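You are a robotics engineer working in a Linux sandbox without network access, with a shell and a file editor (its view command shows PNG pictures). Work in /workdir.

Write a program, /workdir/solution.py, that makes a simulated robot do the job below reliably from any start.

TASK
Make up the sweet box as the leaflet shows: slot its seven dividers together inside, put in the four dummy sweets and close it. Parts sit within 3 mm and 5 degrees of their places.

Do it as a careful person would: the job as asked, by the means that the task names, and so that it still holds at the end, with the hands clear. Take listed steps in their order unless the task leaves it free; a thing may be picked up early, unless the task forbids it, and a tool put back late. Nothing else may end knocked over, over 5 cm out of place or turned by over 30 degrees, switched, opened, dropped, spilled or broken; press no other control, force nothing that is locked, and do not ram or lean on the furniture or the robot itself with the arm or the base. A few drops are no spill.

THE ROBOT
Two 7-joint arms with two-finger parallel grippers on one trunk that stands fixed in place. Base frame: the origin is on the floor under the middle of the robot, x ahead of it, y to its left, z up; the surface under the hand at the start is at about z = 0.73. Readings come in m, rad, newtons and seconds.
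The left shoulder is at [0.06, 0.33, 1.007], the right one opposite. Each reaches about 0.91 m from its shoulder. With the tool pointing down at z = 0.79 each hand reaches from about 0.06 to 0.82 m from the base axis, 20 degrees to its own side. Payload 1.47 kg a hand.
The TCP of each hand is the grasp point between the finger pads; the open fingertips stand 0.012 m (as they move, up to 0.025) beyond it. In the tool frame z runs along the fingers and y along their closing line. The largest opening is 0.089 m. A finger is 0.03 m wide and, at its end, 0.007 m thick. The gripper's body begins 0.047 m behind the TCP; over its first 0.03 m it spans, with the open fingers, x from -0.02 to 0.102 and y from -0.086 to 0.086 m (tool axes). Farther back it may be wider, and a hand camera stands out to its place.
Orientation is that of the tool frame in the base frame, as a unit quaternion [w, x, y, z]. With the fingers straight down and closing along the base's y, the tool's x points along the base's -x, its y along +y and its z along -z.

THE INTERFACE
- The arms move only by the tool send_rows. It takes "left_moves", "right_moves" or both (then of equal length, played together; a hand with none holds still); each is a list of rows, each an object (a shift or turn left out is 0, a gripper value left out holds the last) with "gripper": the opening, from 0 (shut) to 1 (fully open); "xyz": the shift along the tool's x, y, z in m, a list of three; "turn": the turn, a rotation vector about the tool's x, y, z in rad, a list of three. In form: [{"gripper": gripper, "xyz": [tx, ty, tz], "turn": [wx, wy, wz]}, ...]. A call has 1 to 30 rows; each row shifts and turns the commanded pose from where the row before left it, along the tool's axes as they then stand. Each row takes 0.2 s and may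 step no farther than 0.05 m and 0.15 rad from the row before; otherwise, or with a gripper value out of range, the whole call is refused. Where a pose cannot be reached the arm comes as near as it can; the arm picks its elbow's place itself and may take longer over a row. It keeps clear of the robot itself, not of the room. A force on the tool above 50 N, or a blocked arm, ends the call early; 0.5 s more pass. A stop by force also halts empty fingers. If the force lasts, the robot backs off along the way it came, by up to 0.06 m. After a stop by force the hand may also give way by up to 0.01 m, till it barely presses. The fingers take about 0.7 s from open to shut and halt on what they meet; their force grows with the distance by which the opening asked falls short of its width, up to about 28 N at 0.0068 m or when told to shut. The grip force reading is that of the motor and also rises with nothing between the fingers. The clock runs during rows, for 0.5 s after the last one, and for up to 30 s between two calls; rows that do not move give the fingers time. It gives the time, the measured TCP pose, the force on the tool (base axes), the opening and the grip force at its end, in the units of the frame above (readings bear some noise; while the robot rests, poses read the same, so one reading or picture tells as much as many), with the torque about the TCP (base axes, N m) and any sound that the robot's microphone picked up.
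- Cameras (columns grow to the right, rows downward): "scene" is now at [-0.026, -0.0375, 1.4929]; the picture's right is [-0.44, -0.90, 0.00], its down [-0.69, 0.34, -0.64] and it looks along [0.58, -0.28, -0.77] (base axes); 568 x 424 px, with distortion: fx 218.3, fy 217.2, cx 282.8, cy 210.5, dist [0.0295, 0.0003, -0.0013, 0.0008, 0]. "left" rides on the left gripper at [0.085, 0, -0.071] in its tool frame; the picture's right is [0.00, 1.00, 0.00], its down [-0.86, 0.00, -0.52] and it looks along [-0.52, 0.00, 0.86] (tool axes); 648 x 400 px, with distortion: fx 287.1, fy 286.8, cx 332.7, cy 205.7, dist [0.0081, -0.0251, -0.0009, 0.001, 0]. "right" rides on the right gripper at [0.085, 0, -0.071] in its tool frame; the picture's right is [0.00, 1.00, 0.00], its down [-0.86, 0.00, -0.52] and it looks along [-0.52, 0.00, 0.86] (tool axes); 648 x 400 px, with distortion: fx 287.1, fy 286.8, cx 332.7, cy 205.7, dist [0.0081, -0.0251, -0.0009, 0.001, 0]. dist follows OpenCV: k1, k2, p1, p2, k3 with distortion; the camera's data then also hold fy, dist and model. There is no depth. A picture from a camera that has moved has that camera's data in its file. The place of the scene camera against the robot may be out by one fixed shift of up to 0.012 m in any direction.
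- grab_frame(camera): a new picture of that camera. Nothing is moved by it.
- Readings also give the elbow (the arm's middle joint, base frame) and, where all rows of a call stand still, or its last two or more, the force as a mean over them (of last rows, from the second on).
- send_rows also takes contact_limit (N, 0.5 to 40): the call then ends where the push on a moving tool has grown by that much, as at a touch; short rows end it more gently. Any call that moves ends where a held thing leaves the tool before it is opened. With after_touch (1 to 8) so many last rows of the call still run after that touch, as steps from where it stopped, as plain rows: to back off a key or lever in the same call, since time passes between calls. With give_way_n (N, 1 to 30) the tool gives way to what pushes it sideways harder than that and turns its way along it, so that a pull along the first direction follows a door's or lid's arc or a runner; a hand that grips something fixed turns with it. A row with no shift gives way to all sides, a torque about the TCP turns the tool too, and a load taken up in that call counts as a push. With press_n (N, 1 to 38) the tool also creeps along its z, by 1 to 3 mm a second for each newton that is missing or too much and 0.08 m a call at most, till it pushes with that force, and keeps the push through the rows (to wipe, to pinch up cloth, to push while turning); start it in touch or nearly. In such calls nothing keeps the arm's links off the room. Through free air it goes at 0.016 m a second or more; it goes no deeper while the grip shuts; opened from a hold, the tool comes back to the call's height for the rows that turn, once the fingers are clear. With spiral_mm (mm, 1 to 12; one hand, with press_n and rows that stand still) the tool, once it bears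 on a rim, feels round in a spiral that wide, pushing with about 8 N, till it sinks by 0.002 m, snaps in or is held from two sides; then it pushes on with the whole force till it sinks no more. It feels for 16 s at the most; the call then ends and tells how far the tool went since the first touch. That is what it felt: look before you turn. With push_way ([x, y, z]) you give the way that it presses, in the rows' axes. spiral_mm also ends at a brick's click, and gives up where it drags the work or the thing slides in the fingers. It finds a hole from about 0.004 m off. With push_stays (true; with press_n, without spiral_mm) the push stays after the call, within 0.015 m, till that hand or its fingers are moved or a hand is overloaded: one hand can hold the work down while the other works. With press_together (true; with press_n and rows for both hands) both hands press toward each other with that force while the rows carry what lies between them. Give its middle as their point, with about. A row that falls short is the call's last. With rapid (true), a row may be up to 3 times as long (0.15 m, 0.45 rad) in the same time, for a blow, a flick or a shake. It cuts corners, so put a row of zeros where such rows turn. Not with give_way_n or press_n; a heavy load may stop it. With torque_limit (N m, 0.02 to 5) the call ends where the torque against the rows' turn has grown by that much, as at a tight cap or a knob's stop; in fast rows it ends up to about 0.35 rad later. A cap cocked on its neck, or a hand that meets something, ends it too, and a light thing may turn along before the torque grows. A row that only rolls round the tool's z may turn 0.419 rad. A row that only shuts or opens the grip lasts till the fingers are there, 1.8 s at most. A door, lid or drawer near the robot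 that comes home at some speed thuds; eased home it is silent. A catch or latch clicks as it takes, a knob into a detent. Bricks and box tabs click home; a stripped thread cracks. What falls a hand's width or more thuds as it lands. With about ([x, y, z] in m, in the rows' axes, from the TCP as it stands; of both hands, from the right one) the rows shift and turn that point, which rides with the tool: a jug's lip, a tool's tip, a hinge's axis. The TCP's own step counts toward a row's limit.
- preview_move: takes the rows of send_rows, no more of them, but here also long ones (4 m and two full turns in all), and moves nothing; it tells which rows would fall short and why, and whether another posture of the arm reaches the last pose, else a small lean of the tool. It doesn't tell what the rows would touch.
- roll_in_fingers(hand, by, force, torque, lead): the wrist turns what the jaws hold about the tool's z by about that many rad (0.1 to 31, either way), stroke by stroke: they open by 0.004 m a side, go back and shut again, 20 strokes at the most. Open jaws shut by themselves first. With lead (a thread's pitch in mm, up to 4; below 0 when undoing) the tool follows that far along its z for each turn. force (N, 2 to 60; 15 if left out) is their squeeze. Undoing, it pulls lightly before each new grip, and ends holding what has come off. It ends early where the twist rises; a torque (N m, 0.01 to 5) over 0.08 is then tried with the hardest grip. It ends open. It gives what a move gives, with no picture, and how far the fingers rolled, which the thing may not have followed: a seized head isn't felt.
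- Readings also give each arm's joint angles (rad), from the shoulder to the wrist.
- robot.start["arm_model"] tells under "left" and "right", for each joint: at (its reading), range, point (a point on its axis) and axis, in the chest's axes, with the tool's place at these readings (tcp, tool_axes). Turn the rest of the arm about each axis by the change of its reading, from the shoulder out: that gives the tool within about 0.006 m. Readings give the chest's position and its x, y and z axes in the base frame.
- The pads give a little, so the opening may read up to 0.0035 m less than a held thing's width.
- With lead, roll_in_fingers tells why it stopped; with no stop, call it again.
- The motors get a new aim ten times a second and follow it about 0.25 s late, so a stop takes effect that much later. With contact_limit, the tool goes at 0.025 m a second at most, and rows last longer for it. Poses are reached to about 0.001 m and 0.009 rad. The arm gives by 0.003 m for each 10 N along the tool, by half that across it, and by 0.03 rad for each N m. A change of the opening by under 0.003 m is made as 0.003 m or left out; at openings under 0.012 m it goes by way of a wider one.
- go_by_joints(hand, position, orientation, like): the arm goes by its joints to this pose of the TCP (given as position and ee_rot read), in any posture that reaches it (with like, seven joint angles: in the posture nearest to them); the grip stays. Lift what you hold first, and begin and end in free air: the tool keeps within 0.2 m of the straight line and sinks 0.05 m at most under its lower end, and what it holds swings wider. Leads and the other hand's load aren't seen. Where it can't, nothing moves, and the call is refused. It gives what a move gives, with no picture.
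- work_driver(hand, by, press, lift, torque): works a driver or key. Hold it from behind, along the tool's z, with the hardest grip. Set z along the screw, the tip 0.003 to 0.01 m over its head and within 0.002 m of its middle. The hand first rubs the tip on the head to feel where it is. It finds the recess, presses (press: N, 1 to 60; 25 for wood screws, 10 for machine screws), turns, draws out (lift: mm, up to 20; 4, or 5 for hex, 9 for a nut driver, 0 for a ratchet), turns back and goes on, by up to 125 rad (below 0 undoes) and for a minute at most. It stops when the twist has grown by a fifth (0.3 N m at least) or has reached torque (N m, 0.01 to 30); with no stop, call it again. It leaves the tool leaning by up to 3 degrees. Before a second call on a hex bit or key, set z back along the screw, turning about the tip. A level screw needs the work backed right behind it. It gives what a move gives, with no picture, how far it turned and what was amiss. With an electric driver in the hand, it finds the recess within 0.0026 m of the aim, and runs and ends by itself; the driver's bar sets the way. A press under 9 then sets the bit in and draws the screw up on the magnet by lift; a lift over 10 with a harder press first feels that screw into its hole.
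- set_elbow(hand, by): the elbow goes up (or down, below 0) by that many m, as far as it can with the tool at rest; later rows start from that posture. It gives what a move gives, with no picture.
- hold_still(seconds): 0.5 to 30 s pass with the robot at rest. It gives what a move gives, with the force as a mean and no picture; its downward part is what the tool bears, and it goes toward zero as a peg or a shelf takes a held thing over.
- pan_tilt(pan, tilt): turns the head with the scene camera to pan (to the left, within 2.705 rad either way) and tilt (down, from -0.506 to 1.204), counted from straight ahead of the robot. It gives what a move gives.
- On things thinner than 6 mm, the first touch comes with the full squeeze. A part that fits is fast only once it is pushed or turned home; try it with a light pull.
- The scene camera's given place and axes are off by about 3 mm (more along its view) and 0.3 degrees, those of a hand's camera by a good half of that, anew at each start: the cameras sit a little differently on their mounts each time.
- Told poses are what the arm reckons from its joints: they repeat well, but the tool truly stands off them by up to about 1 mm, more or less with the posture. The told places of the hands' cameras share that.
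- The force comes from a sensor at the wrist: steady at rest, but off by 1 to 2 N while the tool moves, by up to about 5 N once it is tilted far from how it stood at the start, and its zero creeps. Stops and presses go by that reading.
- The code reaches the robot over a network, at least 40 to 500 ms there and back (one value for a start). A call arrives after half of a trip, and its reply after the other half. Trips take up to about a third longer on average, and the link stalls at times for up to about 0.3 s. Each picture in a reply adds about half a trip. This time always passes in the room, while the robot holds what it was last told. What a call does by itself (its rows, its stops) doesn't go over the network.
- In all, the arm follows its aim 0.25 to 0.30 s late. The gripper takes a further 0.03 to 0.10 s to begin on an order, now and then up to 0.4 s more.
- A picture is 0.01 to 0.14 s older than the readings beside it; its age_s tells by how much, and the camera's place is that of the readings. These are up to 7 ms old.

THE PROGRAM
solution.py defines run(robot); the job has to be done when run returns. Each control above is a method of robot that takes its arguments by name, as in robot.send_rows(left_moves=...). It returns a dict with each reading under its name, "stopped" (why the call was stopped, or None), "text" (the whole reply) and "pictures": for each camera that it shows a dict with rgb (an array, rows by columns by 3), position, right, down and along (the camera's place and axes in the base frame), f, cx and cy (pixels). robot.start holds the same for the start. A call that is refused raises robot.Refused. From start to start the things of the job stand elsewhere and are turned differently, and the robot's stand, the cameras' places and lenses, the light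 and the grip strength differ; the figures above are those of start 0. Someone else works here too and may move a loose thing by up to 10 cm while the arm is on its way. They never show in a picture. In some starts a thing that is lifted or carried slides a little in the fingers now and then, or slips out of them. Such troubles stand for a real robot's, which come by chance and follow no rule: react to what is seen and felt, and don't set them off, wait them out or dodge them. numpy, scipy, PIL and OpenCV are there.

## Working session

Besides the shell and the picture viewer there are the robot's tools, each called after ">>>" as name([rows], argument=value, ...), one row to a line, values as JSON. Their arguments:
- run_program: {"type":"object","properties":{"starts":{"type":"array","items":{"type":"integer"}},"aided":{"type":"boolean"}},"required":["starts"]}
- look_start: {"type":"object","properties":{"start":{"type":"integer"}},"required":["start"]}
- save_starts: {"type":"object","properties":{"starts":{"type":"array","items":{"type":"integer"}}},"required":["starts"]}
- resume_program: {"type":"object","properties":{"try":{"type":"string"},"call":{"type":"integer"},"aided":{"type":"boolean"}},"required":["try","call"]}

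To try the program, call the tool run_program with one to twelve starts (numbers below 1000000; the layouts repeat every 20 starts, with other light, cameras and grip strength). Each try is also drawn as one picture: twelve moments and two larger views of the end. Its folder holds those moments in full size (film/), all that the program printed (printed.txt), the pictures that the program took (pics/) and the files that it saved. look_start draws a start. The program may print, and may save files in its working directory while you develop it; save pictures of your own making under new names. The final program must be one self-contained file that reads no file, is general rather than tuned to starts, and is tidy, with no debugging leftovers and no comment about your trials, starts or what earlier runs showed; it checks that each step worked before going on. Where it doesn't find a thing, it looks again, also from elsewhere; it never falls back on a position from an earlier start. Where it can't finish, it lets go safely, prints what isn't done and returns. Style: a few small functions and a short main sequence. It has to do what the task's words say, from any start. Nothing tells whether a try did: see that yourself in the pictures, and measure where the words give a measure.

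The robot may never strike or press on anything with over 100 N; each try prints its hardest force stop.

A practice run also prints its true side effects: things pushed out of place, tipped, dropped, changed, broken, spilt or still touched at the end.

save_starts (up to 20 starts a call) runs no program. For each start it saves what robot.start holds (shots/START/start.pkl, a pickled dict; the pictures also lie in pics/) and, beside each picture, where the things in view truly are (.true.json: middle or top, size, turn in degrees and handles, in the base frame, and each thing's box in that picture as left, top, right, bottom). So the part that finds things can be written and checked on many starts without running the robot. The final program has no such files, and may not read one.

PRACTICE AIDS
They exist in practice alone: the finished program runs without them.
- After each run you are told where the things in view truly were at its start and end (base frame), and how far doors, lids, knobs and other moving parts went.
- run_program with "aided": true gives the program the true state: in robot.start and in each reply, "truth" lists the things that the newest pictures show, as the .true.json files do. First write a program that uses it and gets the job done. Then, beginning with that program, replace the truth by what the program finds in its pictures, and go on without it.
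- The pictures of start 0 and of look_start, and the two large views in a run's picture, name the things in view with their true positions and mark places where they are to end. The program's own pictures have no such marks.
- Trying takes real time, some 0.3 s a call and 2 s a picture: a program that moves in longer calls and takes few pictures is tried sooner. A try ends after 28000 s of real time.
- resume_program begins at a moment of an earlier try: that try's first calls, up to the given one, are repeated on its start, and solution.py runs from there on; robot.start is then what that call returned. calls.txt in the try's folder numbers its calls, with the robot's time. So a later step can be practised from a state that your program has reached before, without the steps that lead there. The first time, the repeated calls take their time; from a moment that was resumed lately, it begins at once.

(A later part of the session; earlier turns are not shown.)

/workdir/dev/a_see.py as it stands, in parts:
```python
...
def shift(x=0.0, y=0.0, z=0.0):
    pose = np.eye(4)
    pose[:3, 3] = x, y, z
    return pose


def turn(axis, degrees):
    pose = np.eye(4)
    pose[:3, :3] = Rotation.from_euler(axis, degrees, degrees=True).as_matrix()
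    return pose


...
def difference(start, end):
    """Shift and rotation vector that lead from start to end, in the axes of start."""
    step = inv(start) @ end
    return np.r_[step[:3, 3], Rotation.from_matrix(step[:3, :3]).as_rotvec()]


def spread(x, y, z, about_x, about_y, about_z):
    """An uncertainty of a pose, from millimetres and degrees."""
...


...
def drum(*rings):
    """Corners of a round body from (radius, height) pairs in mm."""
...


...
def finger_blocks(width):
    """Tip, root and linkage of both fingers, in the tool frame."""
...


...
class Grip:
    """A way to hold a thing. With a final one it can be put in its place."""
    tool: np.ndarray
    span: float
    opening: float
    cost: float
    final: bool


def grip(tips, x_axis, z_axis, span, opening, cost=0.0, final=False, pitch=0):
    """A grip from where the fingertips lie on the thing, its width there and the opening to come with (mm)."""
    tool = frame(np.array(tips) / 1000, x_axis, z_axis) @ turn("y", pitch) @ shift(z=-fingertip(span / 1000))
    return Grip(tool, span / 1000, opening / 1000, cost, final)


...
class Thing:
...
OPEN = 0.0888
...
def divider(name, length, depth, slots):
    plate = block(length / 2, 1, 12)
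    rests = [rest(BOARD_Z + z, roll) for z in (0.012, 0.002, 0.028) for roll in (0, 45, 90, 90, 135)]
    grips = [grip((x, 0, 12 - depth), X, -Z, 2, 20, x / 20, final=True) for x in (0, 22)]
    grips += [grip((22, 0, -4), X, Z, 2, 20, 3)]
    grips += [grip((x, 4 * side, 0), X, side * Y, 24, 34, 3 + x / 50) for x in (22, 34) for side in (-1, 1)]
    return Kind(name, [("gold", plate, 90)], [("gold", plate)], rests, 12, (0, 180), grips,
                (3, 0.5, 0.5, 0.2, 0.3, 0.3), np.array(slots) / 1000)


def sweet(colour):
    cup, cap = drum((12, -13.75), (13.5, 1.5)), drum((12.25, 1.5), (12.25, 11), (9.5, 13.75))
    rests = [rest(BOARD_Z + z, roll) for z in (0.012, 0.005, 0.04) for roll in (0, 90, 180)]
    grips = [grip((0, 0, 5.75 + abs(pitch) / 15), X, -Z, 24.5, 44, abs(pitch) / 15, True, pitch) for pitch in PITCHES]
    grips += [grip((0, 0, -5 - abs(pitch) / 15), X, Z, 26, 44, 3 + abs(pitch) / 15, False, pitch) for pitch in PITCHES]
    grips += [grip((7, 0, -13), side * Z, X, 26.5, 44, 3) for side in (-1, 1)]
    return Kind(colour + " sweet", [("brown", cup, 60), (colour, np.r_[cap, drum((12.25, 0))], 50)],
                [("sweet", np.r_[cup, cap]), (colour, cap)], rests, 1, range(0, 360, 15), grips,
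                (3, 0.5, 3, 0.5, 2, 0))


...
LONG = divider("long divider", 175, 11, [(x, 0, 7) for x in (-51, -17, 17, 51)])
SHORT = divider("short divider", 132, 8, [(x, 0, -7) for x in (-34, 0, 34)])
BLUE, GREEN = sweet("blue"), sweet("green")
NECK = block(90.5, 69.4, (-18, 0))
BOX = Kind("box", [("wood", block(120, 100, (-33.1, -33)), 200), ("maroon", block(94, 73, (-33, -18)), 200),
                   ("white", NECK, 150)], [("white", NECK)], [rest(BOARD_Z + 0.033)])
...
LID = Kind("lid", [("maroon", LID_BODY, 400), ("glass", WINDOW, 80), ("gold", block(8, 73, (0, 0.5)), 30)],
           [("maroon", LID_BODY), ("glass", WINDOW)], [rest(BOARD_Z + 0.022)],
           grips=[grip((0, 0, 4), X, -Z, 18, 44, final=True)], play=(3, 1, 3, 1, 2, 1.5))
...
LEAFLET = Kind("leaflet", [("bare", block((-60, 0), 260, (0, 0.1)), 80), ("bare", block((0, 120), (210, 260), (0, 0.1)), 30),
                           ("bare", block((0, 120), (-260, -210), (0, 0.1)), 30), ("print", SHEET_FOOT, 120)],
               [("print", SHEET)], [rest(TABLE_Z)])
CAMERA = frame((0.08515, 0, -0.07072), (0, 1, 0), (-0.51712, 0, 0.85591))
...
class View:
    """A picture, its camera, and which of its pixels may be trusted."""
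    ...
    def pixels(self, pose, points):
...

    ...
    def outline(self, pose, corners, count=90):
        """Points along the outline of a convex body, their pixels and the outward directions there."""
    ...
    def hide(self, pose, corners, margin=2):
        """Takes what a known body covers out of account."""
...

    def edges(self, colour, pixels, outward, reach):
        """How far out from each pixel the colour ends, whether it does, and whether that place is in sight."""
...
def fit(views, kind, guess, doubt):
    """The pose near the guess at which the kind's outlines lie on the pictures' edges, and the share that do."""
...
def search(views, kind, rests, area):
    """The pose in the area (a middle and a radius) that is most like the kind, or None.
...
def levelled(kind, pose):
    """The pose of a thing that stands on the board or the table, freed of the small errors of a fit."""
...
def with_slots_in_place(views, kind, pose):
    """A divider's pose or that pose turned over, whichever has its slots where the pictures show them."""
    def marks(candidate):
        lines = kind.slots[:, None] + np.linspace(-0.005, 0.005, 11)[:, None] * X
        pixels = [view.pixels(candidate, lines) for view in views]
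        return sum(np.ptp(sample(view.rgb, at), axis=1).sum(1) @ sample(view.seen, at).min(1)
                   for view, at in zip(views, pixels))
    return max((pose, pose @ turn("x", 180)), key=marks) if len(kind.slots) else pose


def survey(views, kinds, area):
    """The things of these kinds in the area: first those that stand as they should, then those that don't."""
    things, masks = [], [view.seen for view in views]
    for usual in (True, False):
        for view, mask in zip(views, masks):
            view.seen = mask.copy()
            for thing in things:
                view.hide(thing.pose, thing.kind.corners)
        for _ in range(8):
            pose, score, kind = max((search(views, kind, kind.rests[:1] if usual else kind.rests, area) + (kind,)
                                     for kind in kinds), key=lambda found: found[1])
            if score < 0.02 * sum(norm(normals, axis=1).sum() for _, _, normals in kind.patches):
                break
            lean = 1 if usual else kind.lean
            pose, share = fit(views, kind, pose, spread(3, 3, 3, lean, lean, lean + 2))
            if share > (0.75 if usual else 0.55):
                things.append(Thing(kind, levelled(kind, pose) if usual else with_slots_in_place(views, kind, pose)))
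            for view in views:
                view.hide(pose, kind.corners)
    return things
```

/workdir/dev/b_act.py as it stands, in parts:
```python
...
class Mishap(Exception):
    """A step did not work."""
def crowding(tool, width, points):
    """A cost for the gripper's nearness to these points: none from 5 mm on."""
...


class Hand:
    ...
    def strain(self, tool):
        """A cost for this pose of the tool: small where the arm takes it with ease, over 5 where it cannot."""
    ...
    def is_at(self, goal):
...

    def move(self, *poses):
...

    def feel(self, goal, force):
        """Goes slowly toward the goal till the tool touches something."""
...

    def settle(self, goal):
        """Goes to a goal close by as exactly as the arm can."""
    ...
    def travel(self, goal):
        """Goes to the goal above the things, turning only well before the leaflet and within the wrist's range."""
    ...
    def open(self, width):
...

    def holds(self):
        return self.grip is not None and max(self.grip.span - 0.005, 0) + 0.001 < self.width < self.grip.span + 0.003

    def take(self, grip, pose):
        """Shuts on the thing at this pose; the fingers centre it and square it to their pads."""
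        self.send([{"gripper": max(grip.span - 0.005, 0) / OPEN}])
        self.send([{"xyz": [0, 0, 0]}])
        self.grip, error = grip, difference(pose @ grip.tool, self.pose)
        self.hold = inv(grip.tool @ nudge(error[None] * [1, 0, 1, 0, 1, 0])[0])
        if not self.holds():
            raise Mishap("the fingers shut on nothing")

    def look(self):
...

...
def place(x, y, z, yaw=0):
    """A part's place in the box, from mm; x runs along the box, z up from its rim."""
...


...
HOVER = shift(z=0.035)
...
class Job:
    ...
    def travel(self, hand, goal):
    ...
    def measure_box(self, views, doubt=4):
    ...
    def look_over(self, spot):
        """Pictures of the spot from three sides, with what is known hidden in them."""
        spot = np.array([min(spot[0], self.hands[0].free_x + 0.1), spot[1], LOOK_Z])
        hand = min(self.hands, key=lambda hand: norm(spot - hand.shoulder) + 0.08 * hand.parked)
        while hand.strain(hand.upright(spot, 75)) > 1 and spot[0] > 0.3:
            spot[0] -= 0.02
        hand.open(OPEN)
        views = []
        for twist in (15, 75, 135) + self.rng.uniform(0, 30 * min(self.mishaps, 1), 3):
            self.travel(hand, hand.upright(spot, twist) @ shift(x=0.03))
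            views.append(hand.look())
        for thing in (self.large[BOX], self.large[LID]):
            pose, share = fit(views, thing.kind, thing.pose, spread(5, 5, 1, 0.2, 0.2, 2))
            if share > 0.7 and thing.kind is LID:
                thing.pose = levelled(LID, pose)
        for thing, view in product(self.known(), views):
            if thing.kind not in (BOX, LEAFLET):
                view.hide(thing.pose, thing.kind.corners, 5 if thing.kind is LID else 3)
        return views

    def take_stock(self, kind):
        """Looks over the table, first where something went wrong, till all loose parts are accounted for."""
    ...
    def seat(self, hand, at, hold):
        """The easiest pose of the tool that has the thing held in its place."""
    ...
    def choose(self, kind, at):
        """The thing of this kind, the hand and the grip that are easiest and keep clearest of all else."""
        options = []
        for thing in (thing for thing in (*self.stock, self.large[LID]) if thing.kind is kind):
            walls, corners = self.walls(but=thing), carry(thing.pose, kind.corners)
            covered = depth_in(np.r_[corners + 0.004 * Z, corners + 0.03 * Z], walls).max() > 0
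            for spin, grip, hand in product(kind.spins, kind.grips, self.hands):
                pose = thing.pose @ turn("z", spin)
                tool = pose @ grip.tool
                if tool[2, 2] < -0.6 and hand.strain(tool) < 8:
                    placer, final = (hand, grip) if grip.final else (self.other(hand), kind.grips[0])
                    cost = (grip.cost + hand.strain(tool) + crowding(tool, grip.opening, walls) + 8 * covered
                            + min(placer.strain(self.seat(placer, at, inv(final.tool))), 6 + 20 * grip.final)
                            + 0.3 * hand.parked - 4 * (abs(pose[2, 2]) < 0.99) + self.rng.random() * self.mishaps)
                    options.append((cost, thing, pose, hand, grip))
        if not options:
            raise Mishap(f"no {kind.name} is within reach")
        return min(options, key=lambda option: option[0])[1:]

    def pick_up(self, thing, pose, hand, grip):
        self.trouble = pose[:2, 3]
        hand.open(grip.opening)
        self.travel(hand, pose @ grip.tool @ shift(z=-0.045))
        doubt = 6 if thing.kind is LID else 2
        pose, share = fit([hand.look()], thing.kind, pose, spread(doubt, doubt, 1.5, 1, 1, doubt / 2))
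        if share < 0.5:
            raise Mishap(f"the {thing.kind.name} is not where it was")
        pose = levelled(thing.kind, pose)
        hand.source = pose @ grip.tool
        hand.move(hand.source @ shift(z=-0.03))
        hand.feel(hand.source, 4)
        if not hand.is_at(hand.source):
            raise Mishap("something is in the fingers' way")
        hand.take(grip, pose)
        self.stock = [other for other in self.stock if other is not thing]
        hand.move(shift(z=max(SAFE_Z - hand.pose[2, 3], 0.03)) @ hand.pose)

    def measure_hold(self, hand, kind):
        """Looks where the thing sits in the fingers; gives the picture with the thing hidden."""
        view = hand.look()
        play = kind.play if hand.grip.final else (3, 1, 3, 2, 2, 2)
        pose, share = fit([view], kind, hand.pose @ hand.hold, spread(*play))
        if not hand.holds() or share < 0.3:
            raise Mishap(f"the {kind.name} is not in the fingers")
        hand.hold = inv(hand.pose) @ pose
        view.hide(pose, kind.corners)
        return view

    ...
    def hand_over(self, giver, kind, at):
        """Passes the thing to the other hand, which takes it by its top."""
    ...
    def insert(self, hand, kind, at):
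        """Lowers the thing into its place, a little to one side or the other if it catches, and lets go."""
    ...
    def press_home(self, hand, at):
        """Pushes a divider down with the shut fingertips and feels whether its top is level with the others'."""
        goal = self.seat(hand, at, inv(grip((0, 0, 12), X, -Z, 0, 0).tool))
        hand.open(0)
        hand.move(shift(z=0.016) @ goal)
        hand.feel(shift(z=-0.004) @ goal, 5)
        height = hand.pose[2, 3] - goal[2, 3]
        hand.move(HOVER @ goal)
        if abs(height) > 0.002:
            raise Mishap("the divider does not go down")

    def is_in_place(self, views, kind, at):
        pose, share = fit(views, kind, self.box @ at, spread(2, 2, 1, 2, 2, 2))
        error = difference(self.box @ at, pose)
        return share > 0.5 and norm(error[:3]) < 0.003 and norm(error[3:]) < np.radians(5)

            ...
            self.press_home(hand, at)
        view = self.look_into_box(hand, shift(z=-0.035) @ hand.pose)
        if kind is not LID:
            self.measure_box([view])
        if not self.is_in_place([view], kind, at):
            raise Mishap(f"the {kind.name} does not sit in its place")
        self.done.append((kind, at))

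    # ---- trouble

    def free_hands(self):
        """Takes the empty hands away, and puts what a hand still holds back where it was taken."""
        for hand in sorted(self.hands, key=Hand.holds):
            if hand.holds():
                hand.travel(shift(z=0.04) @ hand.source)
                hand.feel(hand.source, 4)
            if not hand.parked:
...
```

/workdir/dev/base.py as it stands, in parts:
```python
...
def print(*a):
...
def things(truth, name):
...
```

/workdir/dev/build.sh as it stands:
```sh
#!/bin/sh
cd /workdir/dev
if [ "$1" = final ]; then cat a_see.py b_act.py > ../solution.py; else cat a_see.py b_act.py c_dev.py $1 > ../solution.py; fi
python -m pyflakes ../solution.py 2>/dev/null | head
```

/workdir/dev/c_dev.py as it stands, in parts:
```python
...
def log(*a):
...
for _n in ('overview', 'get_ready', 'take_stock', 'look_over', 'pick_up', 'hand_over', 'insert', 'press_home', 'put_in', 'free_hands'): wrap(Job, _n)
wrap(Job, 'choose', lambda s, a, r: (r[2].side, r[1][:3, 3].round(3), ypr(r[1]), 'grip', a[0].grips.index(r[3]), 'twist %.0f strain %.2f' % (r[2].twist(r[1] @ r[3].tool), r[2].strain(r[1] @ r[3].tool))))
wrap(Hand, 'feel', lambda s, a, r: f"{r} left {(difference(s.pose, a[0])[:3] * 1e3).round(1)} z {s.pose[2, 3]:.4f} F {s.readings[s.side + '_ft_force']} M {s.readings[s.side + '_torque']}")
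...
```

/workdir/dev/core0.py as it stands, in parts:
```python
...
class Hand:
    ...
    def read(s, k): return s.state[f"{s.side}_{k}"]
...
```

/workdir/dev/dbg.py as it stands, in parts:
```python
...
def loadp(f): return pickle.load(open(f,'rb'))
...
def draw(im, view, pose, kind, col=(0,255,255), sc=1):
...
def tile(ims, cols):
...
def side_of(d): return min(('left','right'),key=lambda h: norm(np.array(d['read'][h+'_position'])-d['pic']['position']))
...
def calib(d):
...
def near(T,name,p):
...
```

View /workdir/view/m.png

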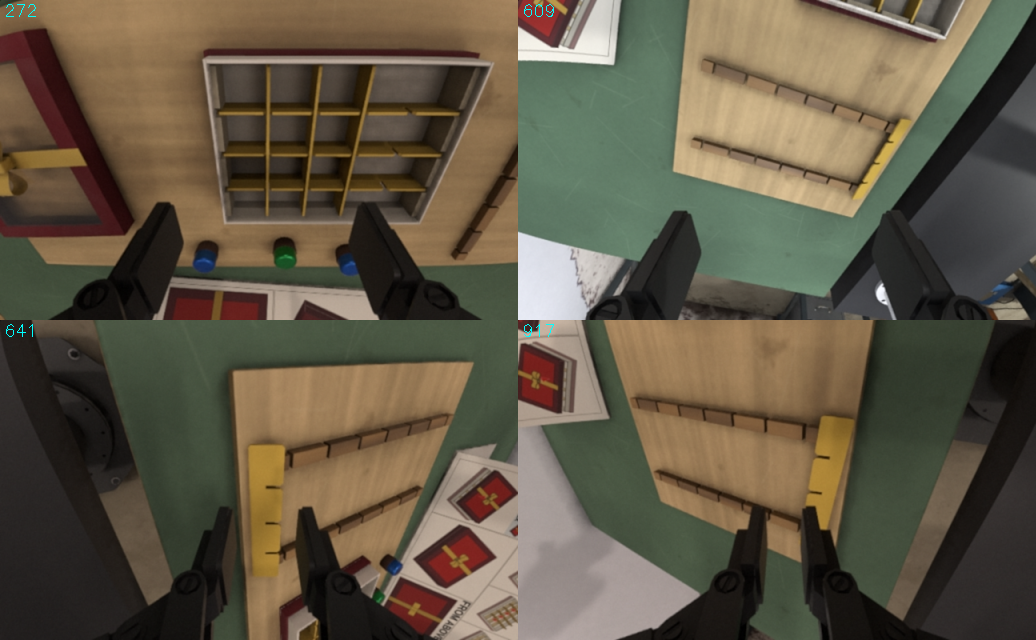

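```bash
cd /workdir/dev; cat > ed.py <<'E'
import sys
class F:
    def __init__(s,p): s.p=p; s.s=open(p).read()
    def rep(s,a,b):
        assert s.s.count(a)==1,(s.s.count(a),a); s.s=s.s.replace(a,b); s.save()
    def between(s,a,b,new):
        assert s.s.count(a)==1,(s.s.count(a),a); i=s.s.index(a); j=s.s.index(b,i+1); s.s=s.s[:i]+new+s.s[j:]; s.save()
    def save(s): open(s.p,'w').write(s.s)
A,B,C=F('a_see.py'),F('b_act.py'),F('c_dev.py')
E
python - <<'E'
from ed import *
A.rep('''    grips += [grip((22, 0, -4), X, Z, 2, 20, 3)]
    grips += [grip((x, 4 * side, 0), X, side * Y, 24, 34, 3 + x / 50) for x in (22, 34) for side in (-1, 1)]
''','''    grips += [grip((22, 0, -4), X, Z, 2, 20, 3)]
''')
A.rep('''def sweet(colour):''','''def pinches(pose):
    """Grips on the long edges of a divider that lies or leans at this pose, with the closing line level."""
    down = -pose[2, :3] * (0, 1, 1) / norm(pose[2, 1:3])
    _, flat, steep = abs(down)
    span = 24 * flat + 2 * steep
    return [grip(x * X + (12 * steep + 4) * down, X, down, span, span + 10, 3 + x / 50 + 8 * steep ** 2)
            for x in (22, 34) if steep < 0.9]


def sweet(colour):''')
A.rep('''BLUE, GREEN = sweet''','''DIVIDERS = (LONG, SHORT)
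BLUE, GREEN = sweet''')
A.rep('''if len(kind.slots) else pose''','''if kind in DIVIDERS else pose''')
A.rep('''            if share > (0.75 if usual else 0.55):
                things.append(Thing(kind, levelled(kind, pose) if usual else with_slots_in_place(views, kind, pose)))
''','''            if share > (0.8 if usual else 0.55):
                standing = pose[2, 2] > 0.95
                things.append(Thing(kind, levelled(kind, pose) if standing else with_slots_in_place(views, kind, pose)))
''')
B.rep('''        return self.grip is not None and max(self.grip.span - 0.005, 0) + 0.001 < self.width < self.grip.span + 0.003
''','''        return (self.grip is not None and self.readings[self.side + "_grip_force"] > 8
                and max(self.grip.span - 0.005, 0) + 0.001 < self.width < self.grip.span + 0.003)
''')
B.rep('''            if thing.kind not in (BOX, LEAFLET):
                view.hide(thing.pose, thing.kind.corners, 5 if thing.kind is LID else 3)
''','''            if thing.kind is not BOX:
                view.hide(thing.pose, thing.kind.corners, 5 if thing.kind is LID else 2)
''')
B.between('''            for spin, grip, hand in product(kind.spins''','''        if not options:''','''            blocking = norm((thing.pose - self.box)[:2, 3]) < 0.1
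            for pose in (thing.pose @ turn("z", spin) for spin in kind.spins):
                for grip, hand in product(kind.grips + (pinches(pose) if kind in DIVIDERS else []), self.hands):
                    tool = pose @ grip.tool
                    if tool[2, 2] < -0.7 and hand.strain(tool) < 8:
                        placer, final = (hand, grip) if grip.final else (self.other(hand), kind.grips[0])
                        cost = (grip.cost + hand.strain(tool) + crowding(tool, grip.opening, walls) + 8 * covered
                                + min(placer.strain(self.seat(placer, at, inv(final.tool))), 6 + 20 * grip.final)
                                + 0.3 * hand.parked - 4 * (abs(pose[2, 2]) < 0.99) - 30 * blocking
                                + self.rng.random() * self.mishaps / 2)
                        options.append((cost, thing, pose, hand, grip))
''')
B.rep("(3, 1, 3, 2, 2, 2)","(3, 2, 3, 6, 3, 2)")
B.between('''    def is_in_place''','''    # ---- trouble''','''    def check_place(self, hand, kind, at):
        """Looks whether the thing sits in its place."""
        view = self.look_into_box(hand, kind, at)
        if kind is not LID:
            self.measure_box([view])
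        for other, its_place in self.done * (kind in DIVIDERS):
            view.hide(self.box @ its_place, other.corners, 0)
        pose, share = fit([view], kind, self.box @ at, spread(2, 2, 1, 2, 2, 2))
        error = difference(self.box @ at, pose)
        if share < 0.4 or norm(error[:3]) > 0.003 or norm(error[3:]) > np.radians(5):
            raise Mishap(f"the {kind.name} does not sit in its place")

    def look_into_box(self, hand, kind, at):
        self.travel(hand, shift(z=0.06) @ self.seat(hand, at, inv(kind.grips[0].tool)))
        hand.open(OPEN)
        return hand.look()

    def fetch_and_insert(self, kind, at):
        thing, pose, hand, grip = self.choose(kind, at)
        if kind is LID:
            self.measure_box([self.look_into_box(hand, kind, at)])
        self.pick_up(thing, pose, hand, grip)
        if not grip.final:
            hand = self.hand_over(hand, kind, at)
        self.insert(hand, kind, at)
        return hand

    def put_in(self, kind, at):
        """One step of the leaflet. A part that a mishap has left in or just over its place is not fetched again."""
        if kind is not LID and (self.mishaps or not any(thing.kind is kind for thing in self.stock)):
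            self.take_stock(kind)
        there = [thing for thing in self.stock if thing.kind is kind and thing.pose[2, 2] > 0.98
                 and norm((thing.pose - self.box @ at)[:2, 3]) < 0.004]
        if there and self.mishaps % 3:
            self.stock.remove(there[0])
            hand = min(self.hands, key=lambda hand: hand.strain(self.seat(hand, at, inv(kind.grips[0].tool))))
        else:
            hand = self.fetch_and_insert(kind, at)
        if kind in DIVIDERS:
            self.press_home(hand, at)
        self.check_place(hand, kind, at)
        self.done.append((kind, at))

''')
B.rep('''        hand.open(0)
        hand.move(shift(z=0.016) @ goal)
''','''        hand.open(0)
        if hand.parked or norm((hand.pose - goal)[:2, 3]) > 0.04:
            self.travel(hand, HOVER @ goal)
        hand.move(shift(z=0.016) @ goal)
''')
B.rep('''        hand.source = pose @ grip.tool
        hand.move(hand.source @ shift(z=-0.03))
        hand.feel(hand.source, 4)
        if not hand.is_at(hand.source):
            raise Mishap("something is in the fingers' way")
        hand.take(grip, pose)
''','''        hand.move(pose @ grip.tool @ shift(z=-0.03))
        hand.feel(pose @ grip.tool, 4)
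        if not hand.is_at(pose @ grip.tool):
            raise Mishap("something is in the fingers' way")
        hand.take(grip, pose)
        hand.source = hand.pose
''')
B.rep('''                hand.feel(hand.source, 4)
''','''                hand.settle(shift(z=0.015) @ hand.source)
                hand.feel(hand.source, 4)
''')
C.rep("a[0].grips.index(r[3])","(a[0].grips.index(r[3]) if r[3] in a[0].grips else 'pinch %s %.4f' % (r[3].tool[:3, 3].round(3), r[3].span))")
E
./build.sh
```

```text
(no output)
```

>>> run_program(starts=[2,8], aided=true)

```text
start 2: the program ran to its end; ended at 485 s after 424 calls; force stops 0; side effects: none; picture: runs/017_start2/film.png
truly, at the start (base frame, m): long divider middle [0.328, 0.08, 0.751], turned -90.0 degrees; long divider middle [0.436, 0.08, 0.751], turned -90.0 degrees; long divider middle [0.508, 0.08, 0.751], turned -90.0 degrees; short divider middle [0.292, 0.08, 0.751], turned -90.0 degrees; short divider middle [0.364, 0.08, 0.751], turned -90.0 degrees; short divider middle [0.4, 0.08, 0.751], turned -90.0 degrees; short divider middle [0.472, 0.08, 0.751], turned -90.0 degrees; green dummy sweet middle [0.535, -0.341, 0.753], turned 69.0 degrees; blue dummy sweet middle [0.506, -0.276, 0.753], turned 46.0 degrees; green dummy sweet middle [0.5, -0.185, 0.753], turned 90.0 degrees; blue dummy sweet middle [0.512, -0.11, 0.753], turned 124.0 degrees; window lid middle [0.373, -0.43, 0.758], turned -177.0 degrees; sweet box middle [0.365, -0.155, 0.755], turned -90.0 degrees; divider board middle [0.4, -0.155, 0.739], turned -90.0 degrees; sweet box leaflet middle [0.692, -0.156, 0.863], turned -97.0 degrees
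truly, at the end (base frame, m): long divider middle [0.33, -0.154, 0.754], turned -90.0 degrees; long divider middle [0.364, -0.154, 0.754], turned -90.0 degrees; long divider middle [0.398, -0.154, 0.754], turned -90.0 degrees; short divider middle [0.363, -0.104, 0.754], turned 0.0 degrees; short divider middle [0.364, -0.206, 0.754], turned 0.0 degrees; short divider middle [0.363, -0.137, 0.754], turned 0.0 degrees; short divider middle [0.364, -0.172, 0.754], turned 0.0 degrees; green dummy sweet middle [0.348, -0.122, 0.756], turned 117.0 degrees; blue dummy sweet middle [0.381, -0.121, 0.756], turned 82.0 degrees; green dummy sweet middle [0.382, -0.188, 0.756], turned 125.0 degrees; blue dummy sweet middle [0.348, -0.189, 0.756], turned 150.0 degrees; window lid middle [0.363, -0.155, 0.773], turned -90.0 degrees; sweet box middle [0.363, -0.155, 0.755], turned -90.0 degrees; divider board middle [0.399, -0.155, 0.739], turned -90.0 degrees

start 8: the program ran to its end; ended at 855 s after 678 calls; force stops 0; side effects: none; picture: runs/017_start8/film.png
truly, at the start (base frame, m): long divider middle [0.328, 0.03, 0.751], turned -90.0 degrees; long divider middle [0.436, 0.03, 0.751], turned -90.0 degrees; long divider middle [0.508, 0.03, 0.751], turned -90.0 degrees; short divider middle [0.292, 0.03, 0.751], turned -90.0 degrees; short divider middle [0.364, 0.03, 0.751], turned -90.0 degrees; short divider middle [0.4, 0.03, 0.751], turned -90.0 degrees; short divider middle [0.472, 0.03, 0.751], turned -90.0 degrees; green dummy sweet middle [0.597, 0.107, 0.744], turned 135.0 degrees; blue dummy sweet middle [0.501, -0.433, 0.753], turned 53.0 degrees; green dummy sweet middle [0.522, -0.258, 0.753], turned -36.0 degrees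; blue dummy sweet middle [0.516, -0.314, 0.753], turned 11.0 degrees; window lid middle [0.325, -0.517, 0.758], turned 93.0 degrees; sweet box middle [0.365, -0.205, 0.755], turned -90.0 degrees; divider board middle [0.4, -0.205, 0.739], turned -90.0 degrees; sweet box leaflet middle [0.704, -0.28, 0.863], turned -78.0 degrees
truly, at the end (base frame, m): long divider middle [0.331, -0.207, 0.754], turned -90.0 degrees; long divider middle [0.364, -0.207, 0.754], turned -90.0 degrees; long divider middle [0.399, -0.207, 0.754], turned -90.0 degrees; short divider middle [0.365, -0.156, 0.754], turned 0.0 degrees; short divider middle [0.365, -0.258, 0.754], turned 0.0 degrees; short divider middle [0.365, -0.19, 0.754], turned 0.0 degrees; short divider middle [0.365, -0.224, 0.754], turned 0.0 degrees; green dummy sweet middle [0.348, -0.172, 0.756], turned -116.0 degrees; blue dummy sweet middle [0.383, -0.171, 0.756], turned 115.0 degrees; green dummy sweet middle [0.384, -0.239, 0.756], turned 10.0 degrees; blue dummy sweet middle [0.349, -0.24, 0.756], turned 61.0 degrees; window lid middle [0.365, -0.206, 0.773], turned 90.0 degrees; sweet box middle [0.365, -0.206, 0.755], turned -90.0 degrees; divider board middle [0.4, -0.205, 0.739], turned -90.0 degrees; sweet box leaflet middle [0.704, -0.28, 0.863], turned -78.0 degrees
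324 mishap put_in the blue sweet does not sit in its place
371 mishap put_in the blue sweet does not sit in its place
418 mishap put_in the blue sweet does not sit in its place
457 mishap pick_up something is in the fingers' way
497 mishap pick_up something is in the fingers' way
```

```bash
cd /workdir; grep -h "check_place" runs/017_start2/log.txt | grep fit | cut -c1-170; awk '$1>300' runs/017_start8/log.txt | grep -v "look_over\|jump\|overview\|measure_box\|survey" | cut -c1-175 | head -70
```

```text
91    fit check_place long divider q0.90 [ 0.3983 -0.1548  0.7543] [90.2  0.2  0.1] d [ 0.3 -0.3  0.3] [0.1 0.2 0.2] err [0.3 1.2 0.3] T yaw -90.0 tilt 0
120    fit check_place long divider q0.91 [ 0.364  -0.1547  0.7542] [90.3 -0.   0.1] d [ 0.2 -0.5  0.2] [ 0.1 -0.   0.3] err [0.  0.3 0.2] T yaw -90.0 tilt 0
151    fit check_place long divider q0.86 [ 0.3303 -0.1549  0.7542] [90.4 -0.1  0.1] d [ 0.2 -0.3  0.2] [ 0.1 -0.1  0.4] err [0.3 0.1 0.2] T yaw -90.0 tilt 0
186    fit check_place short divider q0.90 [ 0.363  -0.1722  0.754 ] [-180.   -0.   -2.] d [ 0.3 -0.1 -0. ] [-2. -0.  0.] err [-1.  -0.2 -0. ] T yaw 0.0 tilt 0
219    fit check_place short divider q0.90 [ 0.3622 -0.1376  0.7539] [179.9  -0.2  -3. ] d [ 0.5 -0.7 -0.1] [-3.  -0.2 -0.2] err [-0.8 -0.6 -0.1] T yaw 0.0 tilt 1
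254    fit check_place short divider q0.72 [ 0.3629 -0.2058  0.7541] [-180.    -0.1    0. ] d [ 0.  -0.2  0.1] [ 0.  -0.1  0. ] err [-1.1  0.2  0.1] T yaw 0.0 tilt 0
283    fit check_place short divider q0.76 [ 0.3621 -0.1042  0.754 ] [-179.9   -0.5    0. ] d [ 0.5 -0.  -0. ] [ 0.  -0.5 -0.1] err [-0.9 -0.2 -0. ] T yaw 0.0 tilt 0
312    fit check_place blue sweet q0.58 [ 0.3487 -0.1899  0.7561] [-180.     0.8    0.6] d [-2.7  0.8  0.4] [ 0.6  0.8 -0.1] err [0.7 0.1 0.1] T yaw 150.0 tilt 0
337    fit check_place blue sweet q0.61 [ 0.382  -0.1212  0.756 ] [179.9   1.1  -0.5] d [-2.2  0.2  0.2] [-0.5  1.1 -0.2] err [ 1.  -0.2 -0. ] T yaw 82.0 tilt 0
366    fit check_place green sweet q0.69 [ 0.3826 -0.1886  0.7567] [-179.8    0.9   -0.2] d [-2.3 -0.4  1. ] [-0.2  0.9  0.1] err [ 0.6 -0.6  0.7] T yaw 125.0 tilt 0
391    fit check_place green sweet q0.67 [ 0.3477 -0.1228  0.757 ] [179.9   0.7   0.8] d [-1.5  1.6  1.2] [ 0.8  0.7 -0.2] err [-0.3 -0.8  1. ] T yaw 117.0 tilt 0
420    fit check_place lid q0.96 [ 0.3626 -0.1548  0.7752] [90.1  0.1 -0. ] d [ 0.1  0.7 -0.8] [-0.   0.1  0. ] err [-0.4  0.2 -0.3] T yaw -90.0 tilt 0
301   take 0.0244 19.8 F [0.1, 0.1, 0.1]
302 insert right blue sweet
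306    fit measure_hold blue sweet q1.00 [ 0.3783 -0.1749  0.7945] [-179.6    4.6    0.2] d [2.1 0.3 3.9] [-0.   4.7  0. ] err [-3.7 -0.9  3.5] T yaw 113.0 tilt 1
317   feel True left [-0.6 -0.6 12.3] z 0.7917 F [0.3, -0.1, 0.7] M [0.03, 0.02, -0.02]
324    fit check_place blue sweet q0.67 [ 0.3821 -0.1714  0.7567] [-179.8    0.6   -0.3] d [-0.8 -2.8  1. ] [-0.3  0.6  0.2] err [-0.9 -1.4  0.7] T yaw 115.0 tilt 0
324 MISHAP in put_in the blue sweet does not sit in its place
324 free_hands
329 put_in blue sweet
329 take_stock blue sweet
371    fit check_place blue sweet q0.67 [ 0.3822 -0.1711  0.7565] [-179.7    0.4   -0.4] d [-1.6 -2.9  0.8] [-0.4  0.4  0.2] err [-0.8 -1.1  0.5] T yaw 115.0 tilt 0
371 MISHAP in put_in the blue sweet does not sit in its place
371 free_hands
376 put_in blue sweet
376 take_stock blue sweet
418    fit check_place blue sweet q0.62 [ 0.3823 -0.1709  0.7565] [-179.9    0.6   -0.4] d [-2.  -3.   0.7] [-0.4  0.6  0.1] err [-0.7 -0.9  0.5] T yaw 115.0 tilt 0
418 MISHAP in put_in the blue sweet does not sit in its place
418 free_hands
423 put_in blue sweet
423 take_stock blue sweet
447   choose ('left', array([ 0.384, -0.171,  0.753]), array([163.3,   0. ,   0. ]), 'grip', 0, 'twist 40 strain 0.01')
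447 pick_up left
455    fit pick_up blue sweet q0.64 [ 0.3842 -0.1719  0.7538] [163.3   0.1  -0.1] d [-0.2  0.6  1.1] [-0.1  0.1 -0.1] err [ 1.2 -1.9 -2.2] T yaw 115.0 tilt 0
457   feel True left [-0.1 -0.2  6.1] z 0.7896 F [0.5, -0.1, 1.1] M [0.0, 0.11, 0.01]
457 MISHAP in pick_up something is in the fingers' way
457 free_hands
463 put_in blue sweet
463 take_stock blue sweet
487   choose ('left', array([ 0.385, -0.173,  0.753]), array([-92.1,   0. ,   0. ]), 'grip', 0, 'twist 145 strain 0.28')
487 pick_up left
495    fit pick_up blue sweet q0.63 [ 0.382  -0.1681  0.7532] [-92.1   0.    0.4] d [-4.3 -3.6  0.4] [ 0.4  0.  -0.1] err [-1.   1.9 -2.8] T yaw 115.0 tilt 0
497   feel True left [0.6 0.3 6.2] z 0.7897 F [0.6, -0.6, 1.3] M [0.1, 0.1, 0.0]
497 MISHAP in pick_up something is in the fingers' way
497 free_hands
503 put_in blue sweet
503 take_stock blue sweet
547    fit check_place blue sweet q0.63 [ 0.3826 -0.1715  0.7565] [-180.     0.4   -0.5] d [-1.9 -2.2  0.7] [-0.5  0.4  0. ] err [-0.4 -0.5  0.5] T yaw 115.0 tilt 0
547 put_in green sweet
547   choose ('right', array([ 0.523, -0.26 ,  0.753]), array([131.4,   0. ,   0. ]), 'grip', 0, 'twist 57 strain 0.01')
547 pick_up right
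555    fit pick_up green sweet q0.98 [ 0.5211 -0.2584  0.7543] [131.3   0.6  -0. ] d [2.8 0.3 1.6] [-0.   0.6 -0.1] err [-0.9 -0.4  1.3] T yaw -36.0 tilt 0
557   feel False left [-0.2  0.2 -0.1] z 0.7834 F [-0.2, 0.4, 0.1] M [-0.02, -0.03, -0.01]
559   take 0.0244 19.5 F [-0.1, 0.4, 0.4]
560 insert right green sweet
564    fit measure_hold green sweet q0.98 [ 0.3783 -0.2432  0.7955] [-180.     4.6    0.4] d [2.5 0.4 4.2] [ 0.1  4.6 -0. ] err [-3.7 -1.2  4.5] T yaw 12.0 tilt 1
570   feel True left [-0.6 -0.4 12.6] z 0.7917 F [-0.3, 0.3, 0.8] M [0.0, -0.04, -0.02]
577    fit check_place green sweet q0.68 [ 0.3835 -0.2405  0.7564] [179.9   1.2   0.1] d [-2.5 -1.4  0.6] [ 0.1  1.2 -0.2] err [-0.5 -1.5  0.4] T yaw 10.0 tilt 0
577 put_in green sweet
577   choose ('left', array([0.6  , 0.105, 0.741]), array([-144.7,   -1.1, -179.7]), 'grip', 5, 'twist 57 strain 0.01')
577 pick_up left
585    fit pick_up green sweet q0.76 [0.5971 0.1052 0.7444] [-144.7   -2.  -179.9] d [ 2.4  1.4 -3.2] [-0.2  0.9 -0. ] err [ 0.1 -1.8  0.4] T yaw 135.0 tilt 180
587   feel False left [-0.2  0.1 -0.3] z 0.7741 F [0.8, -0.5, 0.7] M [0.07, 0.12, 0.01]
589   take 0.0252 19.9 F [0.9, -0.3, 0.5]
590 hand_over left green sweet
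592    fit measure_hold green sweet q1.00 [0.5978 0.1042 0.8156] [-144.8   -2.1 -179.9] d [ 0.3 -0.8 -0.9] [-0.1  0.1  0. ] err [-0.2 -1.8  1.6] T yaw 135.0 tilt 179
600    fit measure_hold green sweet q0.98 [0.4396 0.059  0.8793] [-179.5  -44.6  -90.5] d [-0.1  0.4  1.1] [-0.2 -0.3  0.3] err [-0.4  0.   1.3] T yaw -179.0 tilt 91
608   feel False left [-0.   0.9 -0.2] z 0.8783 F [-0.6, 0.7, -0.6] M [0.13, -0.01, -0.12]
614   take 0.0244 20.2 F [-1.0, 0.5, -0.6]
619 insert right green sweet
623    fit measure_hold green sweet q1.00 [ 0.3456 -0.1738  0.7959] [-179.9    3.7   -0.1] d [2.  0.2 4.9] [-0.   3.7  0. ] err [-3.4 -0.8  3.9] T yaw -115.0 tilt 2
634   feel True left [-0.5 -0.2 13.1] z 0.7917 F [-0.9, -0.1, 1.3] M [0.01, -0.03, -0.03]
641    fit check_place green sweet q0.70 [ 0.3485 -0.1736  0.7561] [179.7   0.8  -0.2] d [-0.9 -0.7  0.3] [-0.2  0.8 -0.3] err [ 0.5 -1.6  0.1] T yaw -116.0 tilt 0
641 put_in lid
641   choose ('right', array([ 0.324, -0.522,  0.761]), array([92.7,  0. ,  0. ]), 'grip', 0, 'twist 51 strain 0.02')
645 pick_up right
650    fit pick_up lid q0.92 [ 0.323  -0.5183  0.7603] [92.6 -0.2 -0.3] d [ 3.5  0.4 -0.7] [-0.3 -0.2 -0.1] err [-0.9 -1.3 -0.2] T yaw 93.0 tilt 1
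652   feel False left [-0.6  0.  -0.2] z 0.7899 F [-0.3, 0.6, 0.3] M [-0.05, -0.05, -0.02]
654   take 0.0181 9.8 F [-0.4, 0.4, 0.3]
655 insert right lid
659    fit measure_hold lid q0.93 [ 0.3654 -0.2087  0.811 ] [90.3 -0.2 -0.5] d [-0.5 -0.2 -0.9] [-0.1 -0.1  0.3] err [ 0.4 -1.7 -0.5] T yaw 90.0 tilt 1
667   feel True left [ 0.2 -0.3  2.1] z 0.8046 F [-0.2, 0.1, 0.8] M [-0.01, -0.07, 0.01]
```

```bash
cd /workdir/dev; cat >> dbg.py <<'E'
import glob
def runpics(run):
    r=glob.glob(f'/workdir/runs/{run}*')[0]; return r,sorted(int(f[-8:-4]) for f in glob.glob(r+'/p[0-9]*.pkl'))
_cal={}
def rview(run,n,mask=True):
    r,ns=runpics(run); d=loadp(f'{r}/p{n:04d}.pkl')
    if d['pic']['rgb'].shape[1]<600: return View(d['pic']),d
    h=side_of(d)
    if (r,h) not in _cal:
        for k in ns:
            e=loadp(f'{r}/p{k:04d}.pkl')
            if e['pic']['rgb'].shape[1]>600 and side_of(e)==h: _cal[r,h]=calib(e)[0],View(e['pic']).gains; break
    v=View(d['pic'],*_cal[r,h]); v.tool=v.told@inv(CAMERA)
    if mask:
        for b in finger_blocks(d['read'][h+'_gripper_width']): v.hide(v.tool,b)
    return v,d
def zoom(v,c,r,sc,things=()):
    im=cv2.resize(v.rgb*1.4,None,fx=sc,fy=sc,interpolation=cv2.INTER_CUBIC)
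    for P,k in things: draw(im,v,P,k,sc=sc)
    c=np.int32(c); return im[max(0,(c[1]-r)*sc):(c[1]+r)*sc,max(0,(c[0]-r)*sc):(c[0]+r)*sc]
E
cat > t14.py <<'E'
from dbg import *
out=[]
for run,n,k in (('017_start8',306,BLUE),('017_start8',564,GREEN),('017_start8',592,GREEN)):
    v,d=rview(run,n); P=v.tool@inv(k.grips[0 if n!=592 else 5].tool)
    t=near(d['truth'],'dummy',P[:3,3]); print((P[:3,3]-t['centre'])*1e3)
    P[:3,3]=t['centre']
    out.append(zoom(v,v.pixels(P,np.zeros((1,3)))[0],50,4,[(P,k)]))
r,ns=runpics('017_start8'); print([n for n in ns if 590<n<625])
for run,n,k in (('017_start8',600,GREEN),('017_start8',555,GREEN),('017_start8',577,GREEN)):
    v,d=rview(run,n); out.append(zoom(v,(333,260 if n!=577 else 235),50,4))
save('m',tile(out,3))
E
python t14.py
```

```text
[-0.6434 -1.0192 -0.5576]
[-0.8845 -1.1377  0.262 ]
[-0.7422 -1.9993  0.8355]
[592, 600, 623]
```

View /workdir/view/m.png

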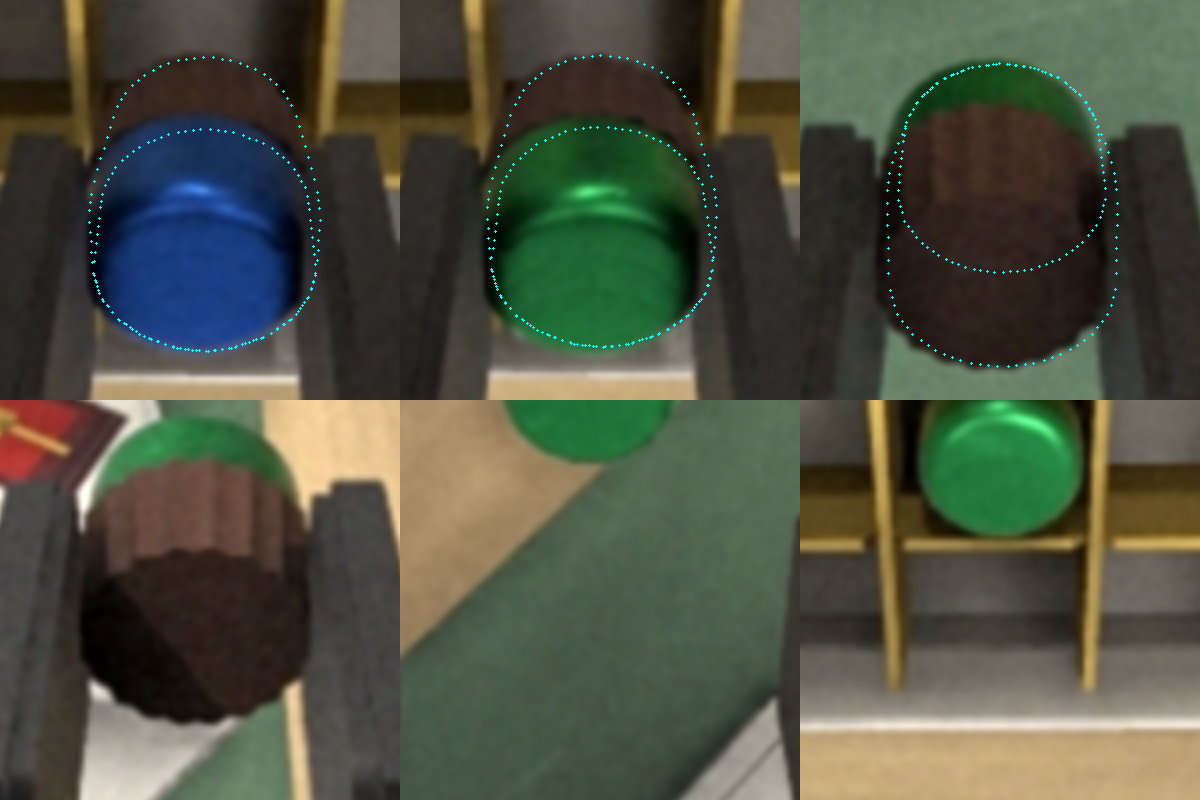

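```bash
cd /workdir/dev; cat > t15.py <<'E'
from dbg import *
import re
from scipy.optimize import least_squares
D=[]
for run in ('017_start2','017_start8'):
    r,ns=runpics(run)
    for l in open(r+'/log.txt'):
        m=re.match(r'(\d+)\s+fit (measure_hold|pick_up) (blue|green) sweet',l)
        if not m: continue
        n=int(m[1]); v,d=rview(run,n); k=BLUE if m[3]=='blue' else GREEN
        t=near([t for t in d['truth'] if m[3] in t['name']],'dummy',(v.tool@shift(z=.03))[:3,3])
        if m[2]=='measure_hold':
            P=v.tool@inv(k.grips[5 if t['tilt']>45 else 0].tool)
        else:
            P=shift(*t['centre'])@turn('x',180*(t['tilt']>90)); 
            if abs(P[2,3]-.756)<.001: continue
            P[2,3]=.75275 if P[2,3]>.75 else .74375
        D.append((v,m[3],P,n))
print(len(D))
def shapes(p):
    r0,r1,z1,rc,f=p
    cup=drum((r0,-13.75),(r1,z1)); cap=drum((rc,z1),(rc,13.75-f),(rc-f*.293,13.75-f*.293),(rc-f,13.75))
    return np.r_[cup,cap],cap
p=np.array([12,13.5,-0.5,12.25,3.]); xy=np.zeros((len(D),2))
for it in range(4):
    obs=[]
    for (v,col,P,n),o in zip(D,xy):
        for c,(name,sh) in enumerate(zip(('sweet',col),shapes(p))):
            pts,px,out=v.outline(P@shift(*o/1e3),sh); off,e,s=v.edges(name,px,out,4 if it<2 else 2.5)
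            e&=s; obs.append((c,(px+off[:,None]*out)[e],out[e]))
    def res(q):
        R=[]; S=shapes(q[:5]); XY=q[5:].reshape(-1,2)
        for i,(c,px,out) in enumerate(obs):
            v,col,P,n=D[i//2]; pp=v.pixels(P@shift(*XY[i//2]/1e3),S[c])
            R.append((out@pp.T).max(1)-(px*out).sum(1))
        return np.r_[np.concatenate(R),XY.ravel()*.5]
    s=least_squares(res,np.r_[p,xy.ravel()],loss='soft_l1',f_scale=.5,diff_step=None); p=s.x[:5]; xy=s.x[5:].reshape(-1,2)
    print(p.round(2),np.std(s.fun).round(2))
print(np.c_[[d[3] for d in D],xy].round(1).T)
E
python t15.py
```

```text
18
[11.97 13.71 -0.6  12.22  2.68] 0.79
[12.3  13.75 -0.99 12.3   3.34] 0.75
[12.06 13.77 -0.64 12.29  2.94] 0.56
[12.25 13.79 -0.88 12.33  3.32] 0.55
[[288.  297.  317.  326.  342.  351.  371.  380.  270.  279.  297.  306.  555.  564.  585.  592.  600.  623. ]
 [ -0.    0.8   0.2  -2.    0.2  -1.8   0.5  -1.1  -0.1  -0.5  -0.5  -0.6  -0.2  -0.9   0.2  -1.1  -0.9  -2.6]
 [ -0.7   0.1  -0.5  -0.1   0.3   0.1  -0.3   0.1  -1.3  -0.   -1.1   0.   -1.3   0.2   1.8  -0.1  -0.1   0.1]]
```

```bash
cd /workdir/dev; python - <<'E'
from ed import *
A.rep('''    cup, cap = drum((12, -13.75), (13.5, 1.5)), drum((12.25, 1.5), (12.25, 11), (9.5, 13.75))
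''','''    cup, cap = drum((12.1, -13.75), (13.75, -0.75)), drum((12.3, -0.75), (12.3, 10.6), (11.4, 12.8), (9.2, 13.75))
''')
A.rep("drum((12.25, 0))","drum((12.3, -2))")
A.rep("grip((7, 0, -13), side * Z, X, 26.5, 44, 3)","grip((7, 0, -14), side * Z, X, 27, 44, 3)")
A.rep("(3, 0.5, 3, 0.5, 2, 0))","(1, 0.5, 2.5, 0.5, 1, 0))")
A.rep('''    opening: float
    cost: float''','''    opening: float
    squeeze: float
    cost: float''')
A.rep('''    return Grip(tool, span / 1000, opening / 1000, cost, final)''','''    return Grip(tool, span / 1000, opening / 1000, (span - 6) / 1000 * (span > 18), cost, final)''')
B.rep("and max(self.grip.span - 0.005, 0) + 0.001 < self.width","and self.grip.squeeze + 0.001 < self.width")
B.rep('''max(grip.span - 0.005, 0) / OPEN''','''grip.squeeze / OPEN''')
B.rep("norm(error[:3]) > 0.003 or","abs(error[:3]).max() > 0.004 or")
B.rep("[:2, 3]) < 0.004]","[:2, 3]) < 0.005]")
E
cat > summ.py <<'E'
import sys,glob,re
for pat in sys.argv[1:]:
  for r in sorted(glob.glob(f'/workdir/runs/{pat}*')):
    L=open(r+'/log.txt').read().splitlines(); out=[]; cur=None; tries=''; sec=''
    for l in L:
        w=l.split()
        if len(w)>2 and w[1] in('put_in','insert','press_home','pick_up','hand_over','free_hands'): sec=w[1]
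        if len(w)>2 and w[1]=='put_in': out.append(' | '+w[2][0].upper()+':')
        if len(w)>2 and w[1]=='choose': out.append(w[2][2].upper())
        if len(w)>2 and w[1]=='hand_over': out.append('H')
        if len(w)>2 and w[1]=='feel' and sec in('insert','press_home'): out.append((' ' if sec=='insert' else ' p')+'%.0f'%(float(re.search(r'left \[(.*?)\]',l)[1].split()[2])-(3 if sec=='insert' else 4)))
        m=re.search(r'fit check_place (blue|green|lid).* d \[(.*?)\]',l)
        if m: out.append('('+','.join(m[2].split()[:2])+')')
        if 'MISHAP' in l: out.append(f' <{w[0]} '+' '.join(w[3:])[:60]+'>')
        if ' ! ' in l or 'REFUSED' in l: out.append(' {'+l[:70]+'}')
        if 'Error' in l: out.append(l)
    print(r.split('/')[-1],''.join(out),L[-1][:30] if L[-1].startswith('END') else '')
E
python summ.py 017; ./build.sh
```

```text
017_start2  | L:R 0 p-0 | L:R -0 p0 | L:R -0 p0 | S:R 8 p0 | S:R 9 p0 | S:R 8 p0 | S:R 8 p0 | B:R 10(-2.7,0.8) | B:R 11(-2.2,0.2) | G:R 10(-2.3,-0.4) | G:R 10(-1.5,1.6) | L:R -0(0.1,0.7) END calls 424 cpu 23.101219004
017_start8  | L:R 0 p-0 | L:R 0 p-1 | L:R 0 p-0 | S:R 8 p-0 | S:R 8 p-0 | S:R 7 p-0 | S:R 7 p-1 | B:R 9(-2.,-0.5) | B:R 9(-0.8,-2.8) <324 put_in the blue sweet does not sit in its place> | B:(-1.6,-2.9) <371 put_in the blue sweet does not sit in its place> | B:(-2.,-3.) <418 put_in the blue sweet does not sit in its place> | B:L <457 pick_up something is in the fingers' way> | B:L <497 pick_up something is in the fingers' way> | B:(-1.9,-2.2) | G:R 10(-2.5,-1.4) | G:LH 10(-0.9,-0.7) | L:R -1(-0.1,-0.) END calls 678 cpu 46.468290056
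```

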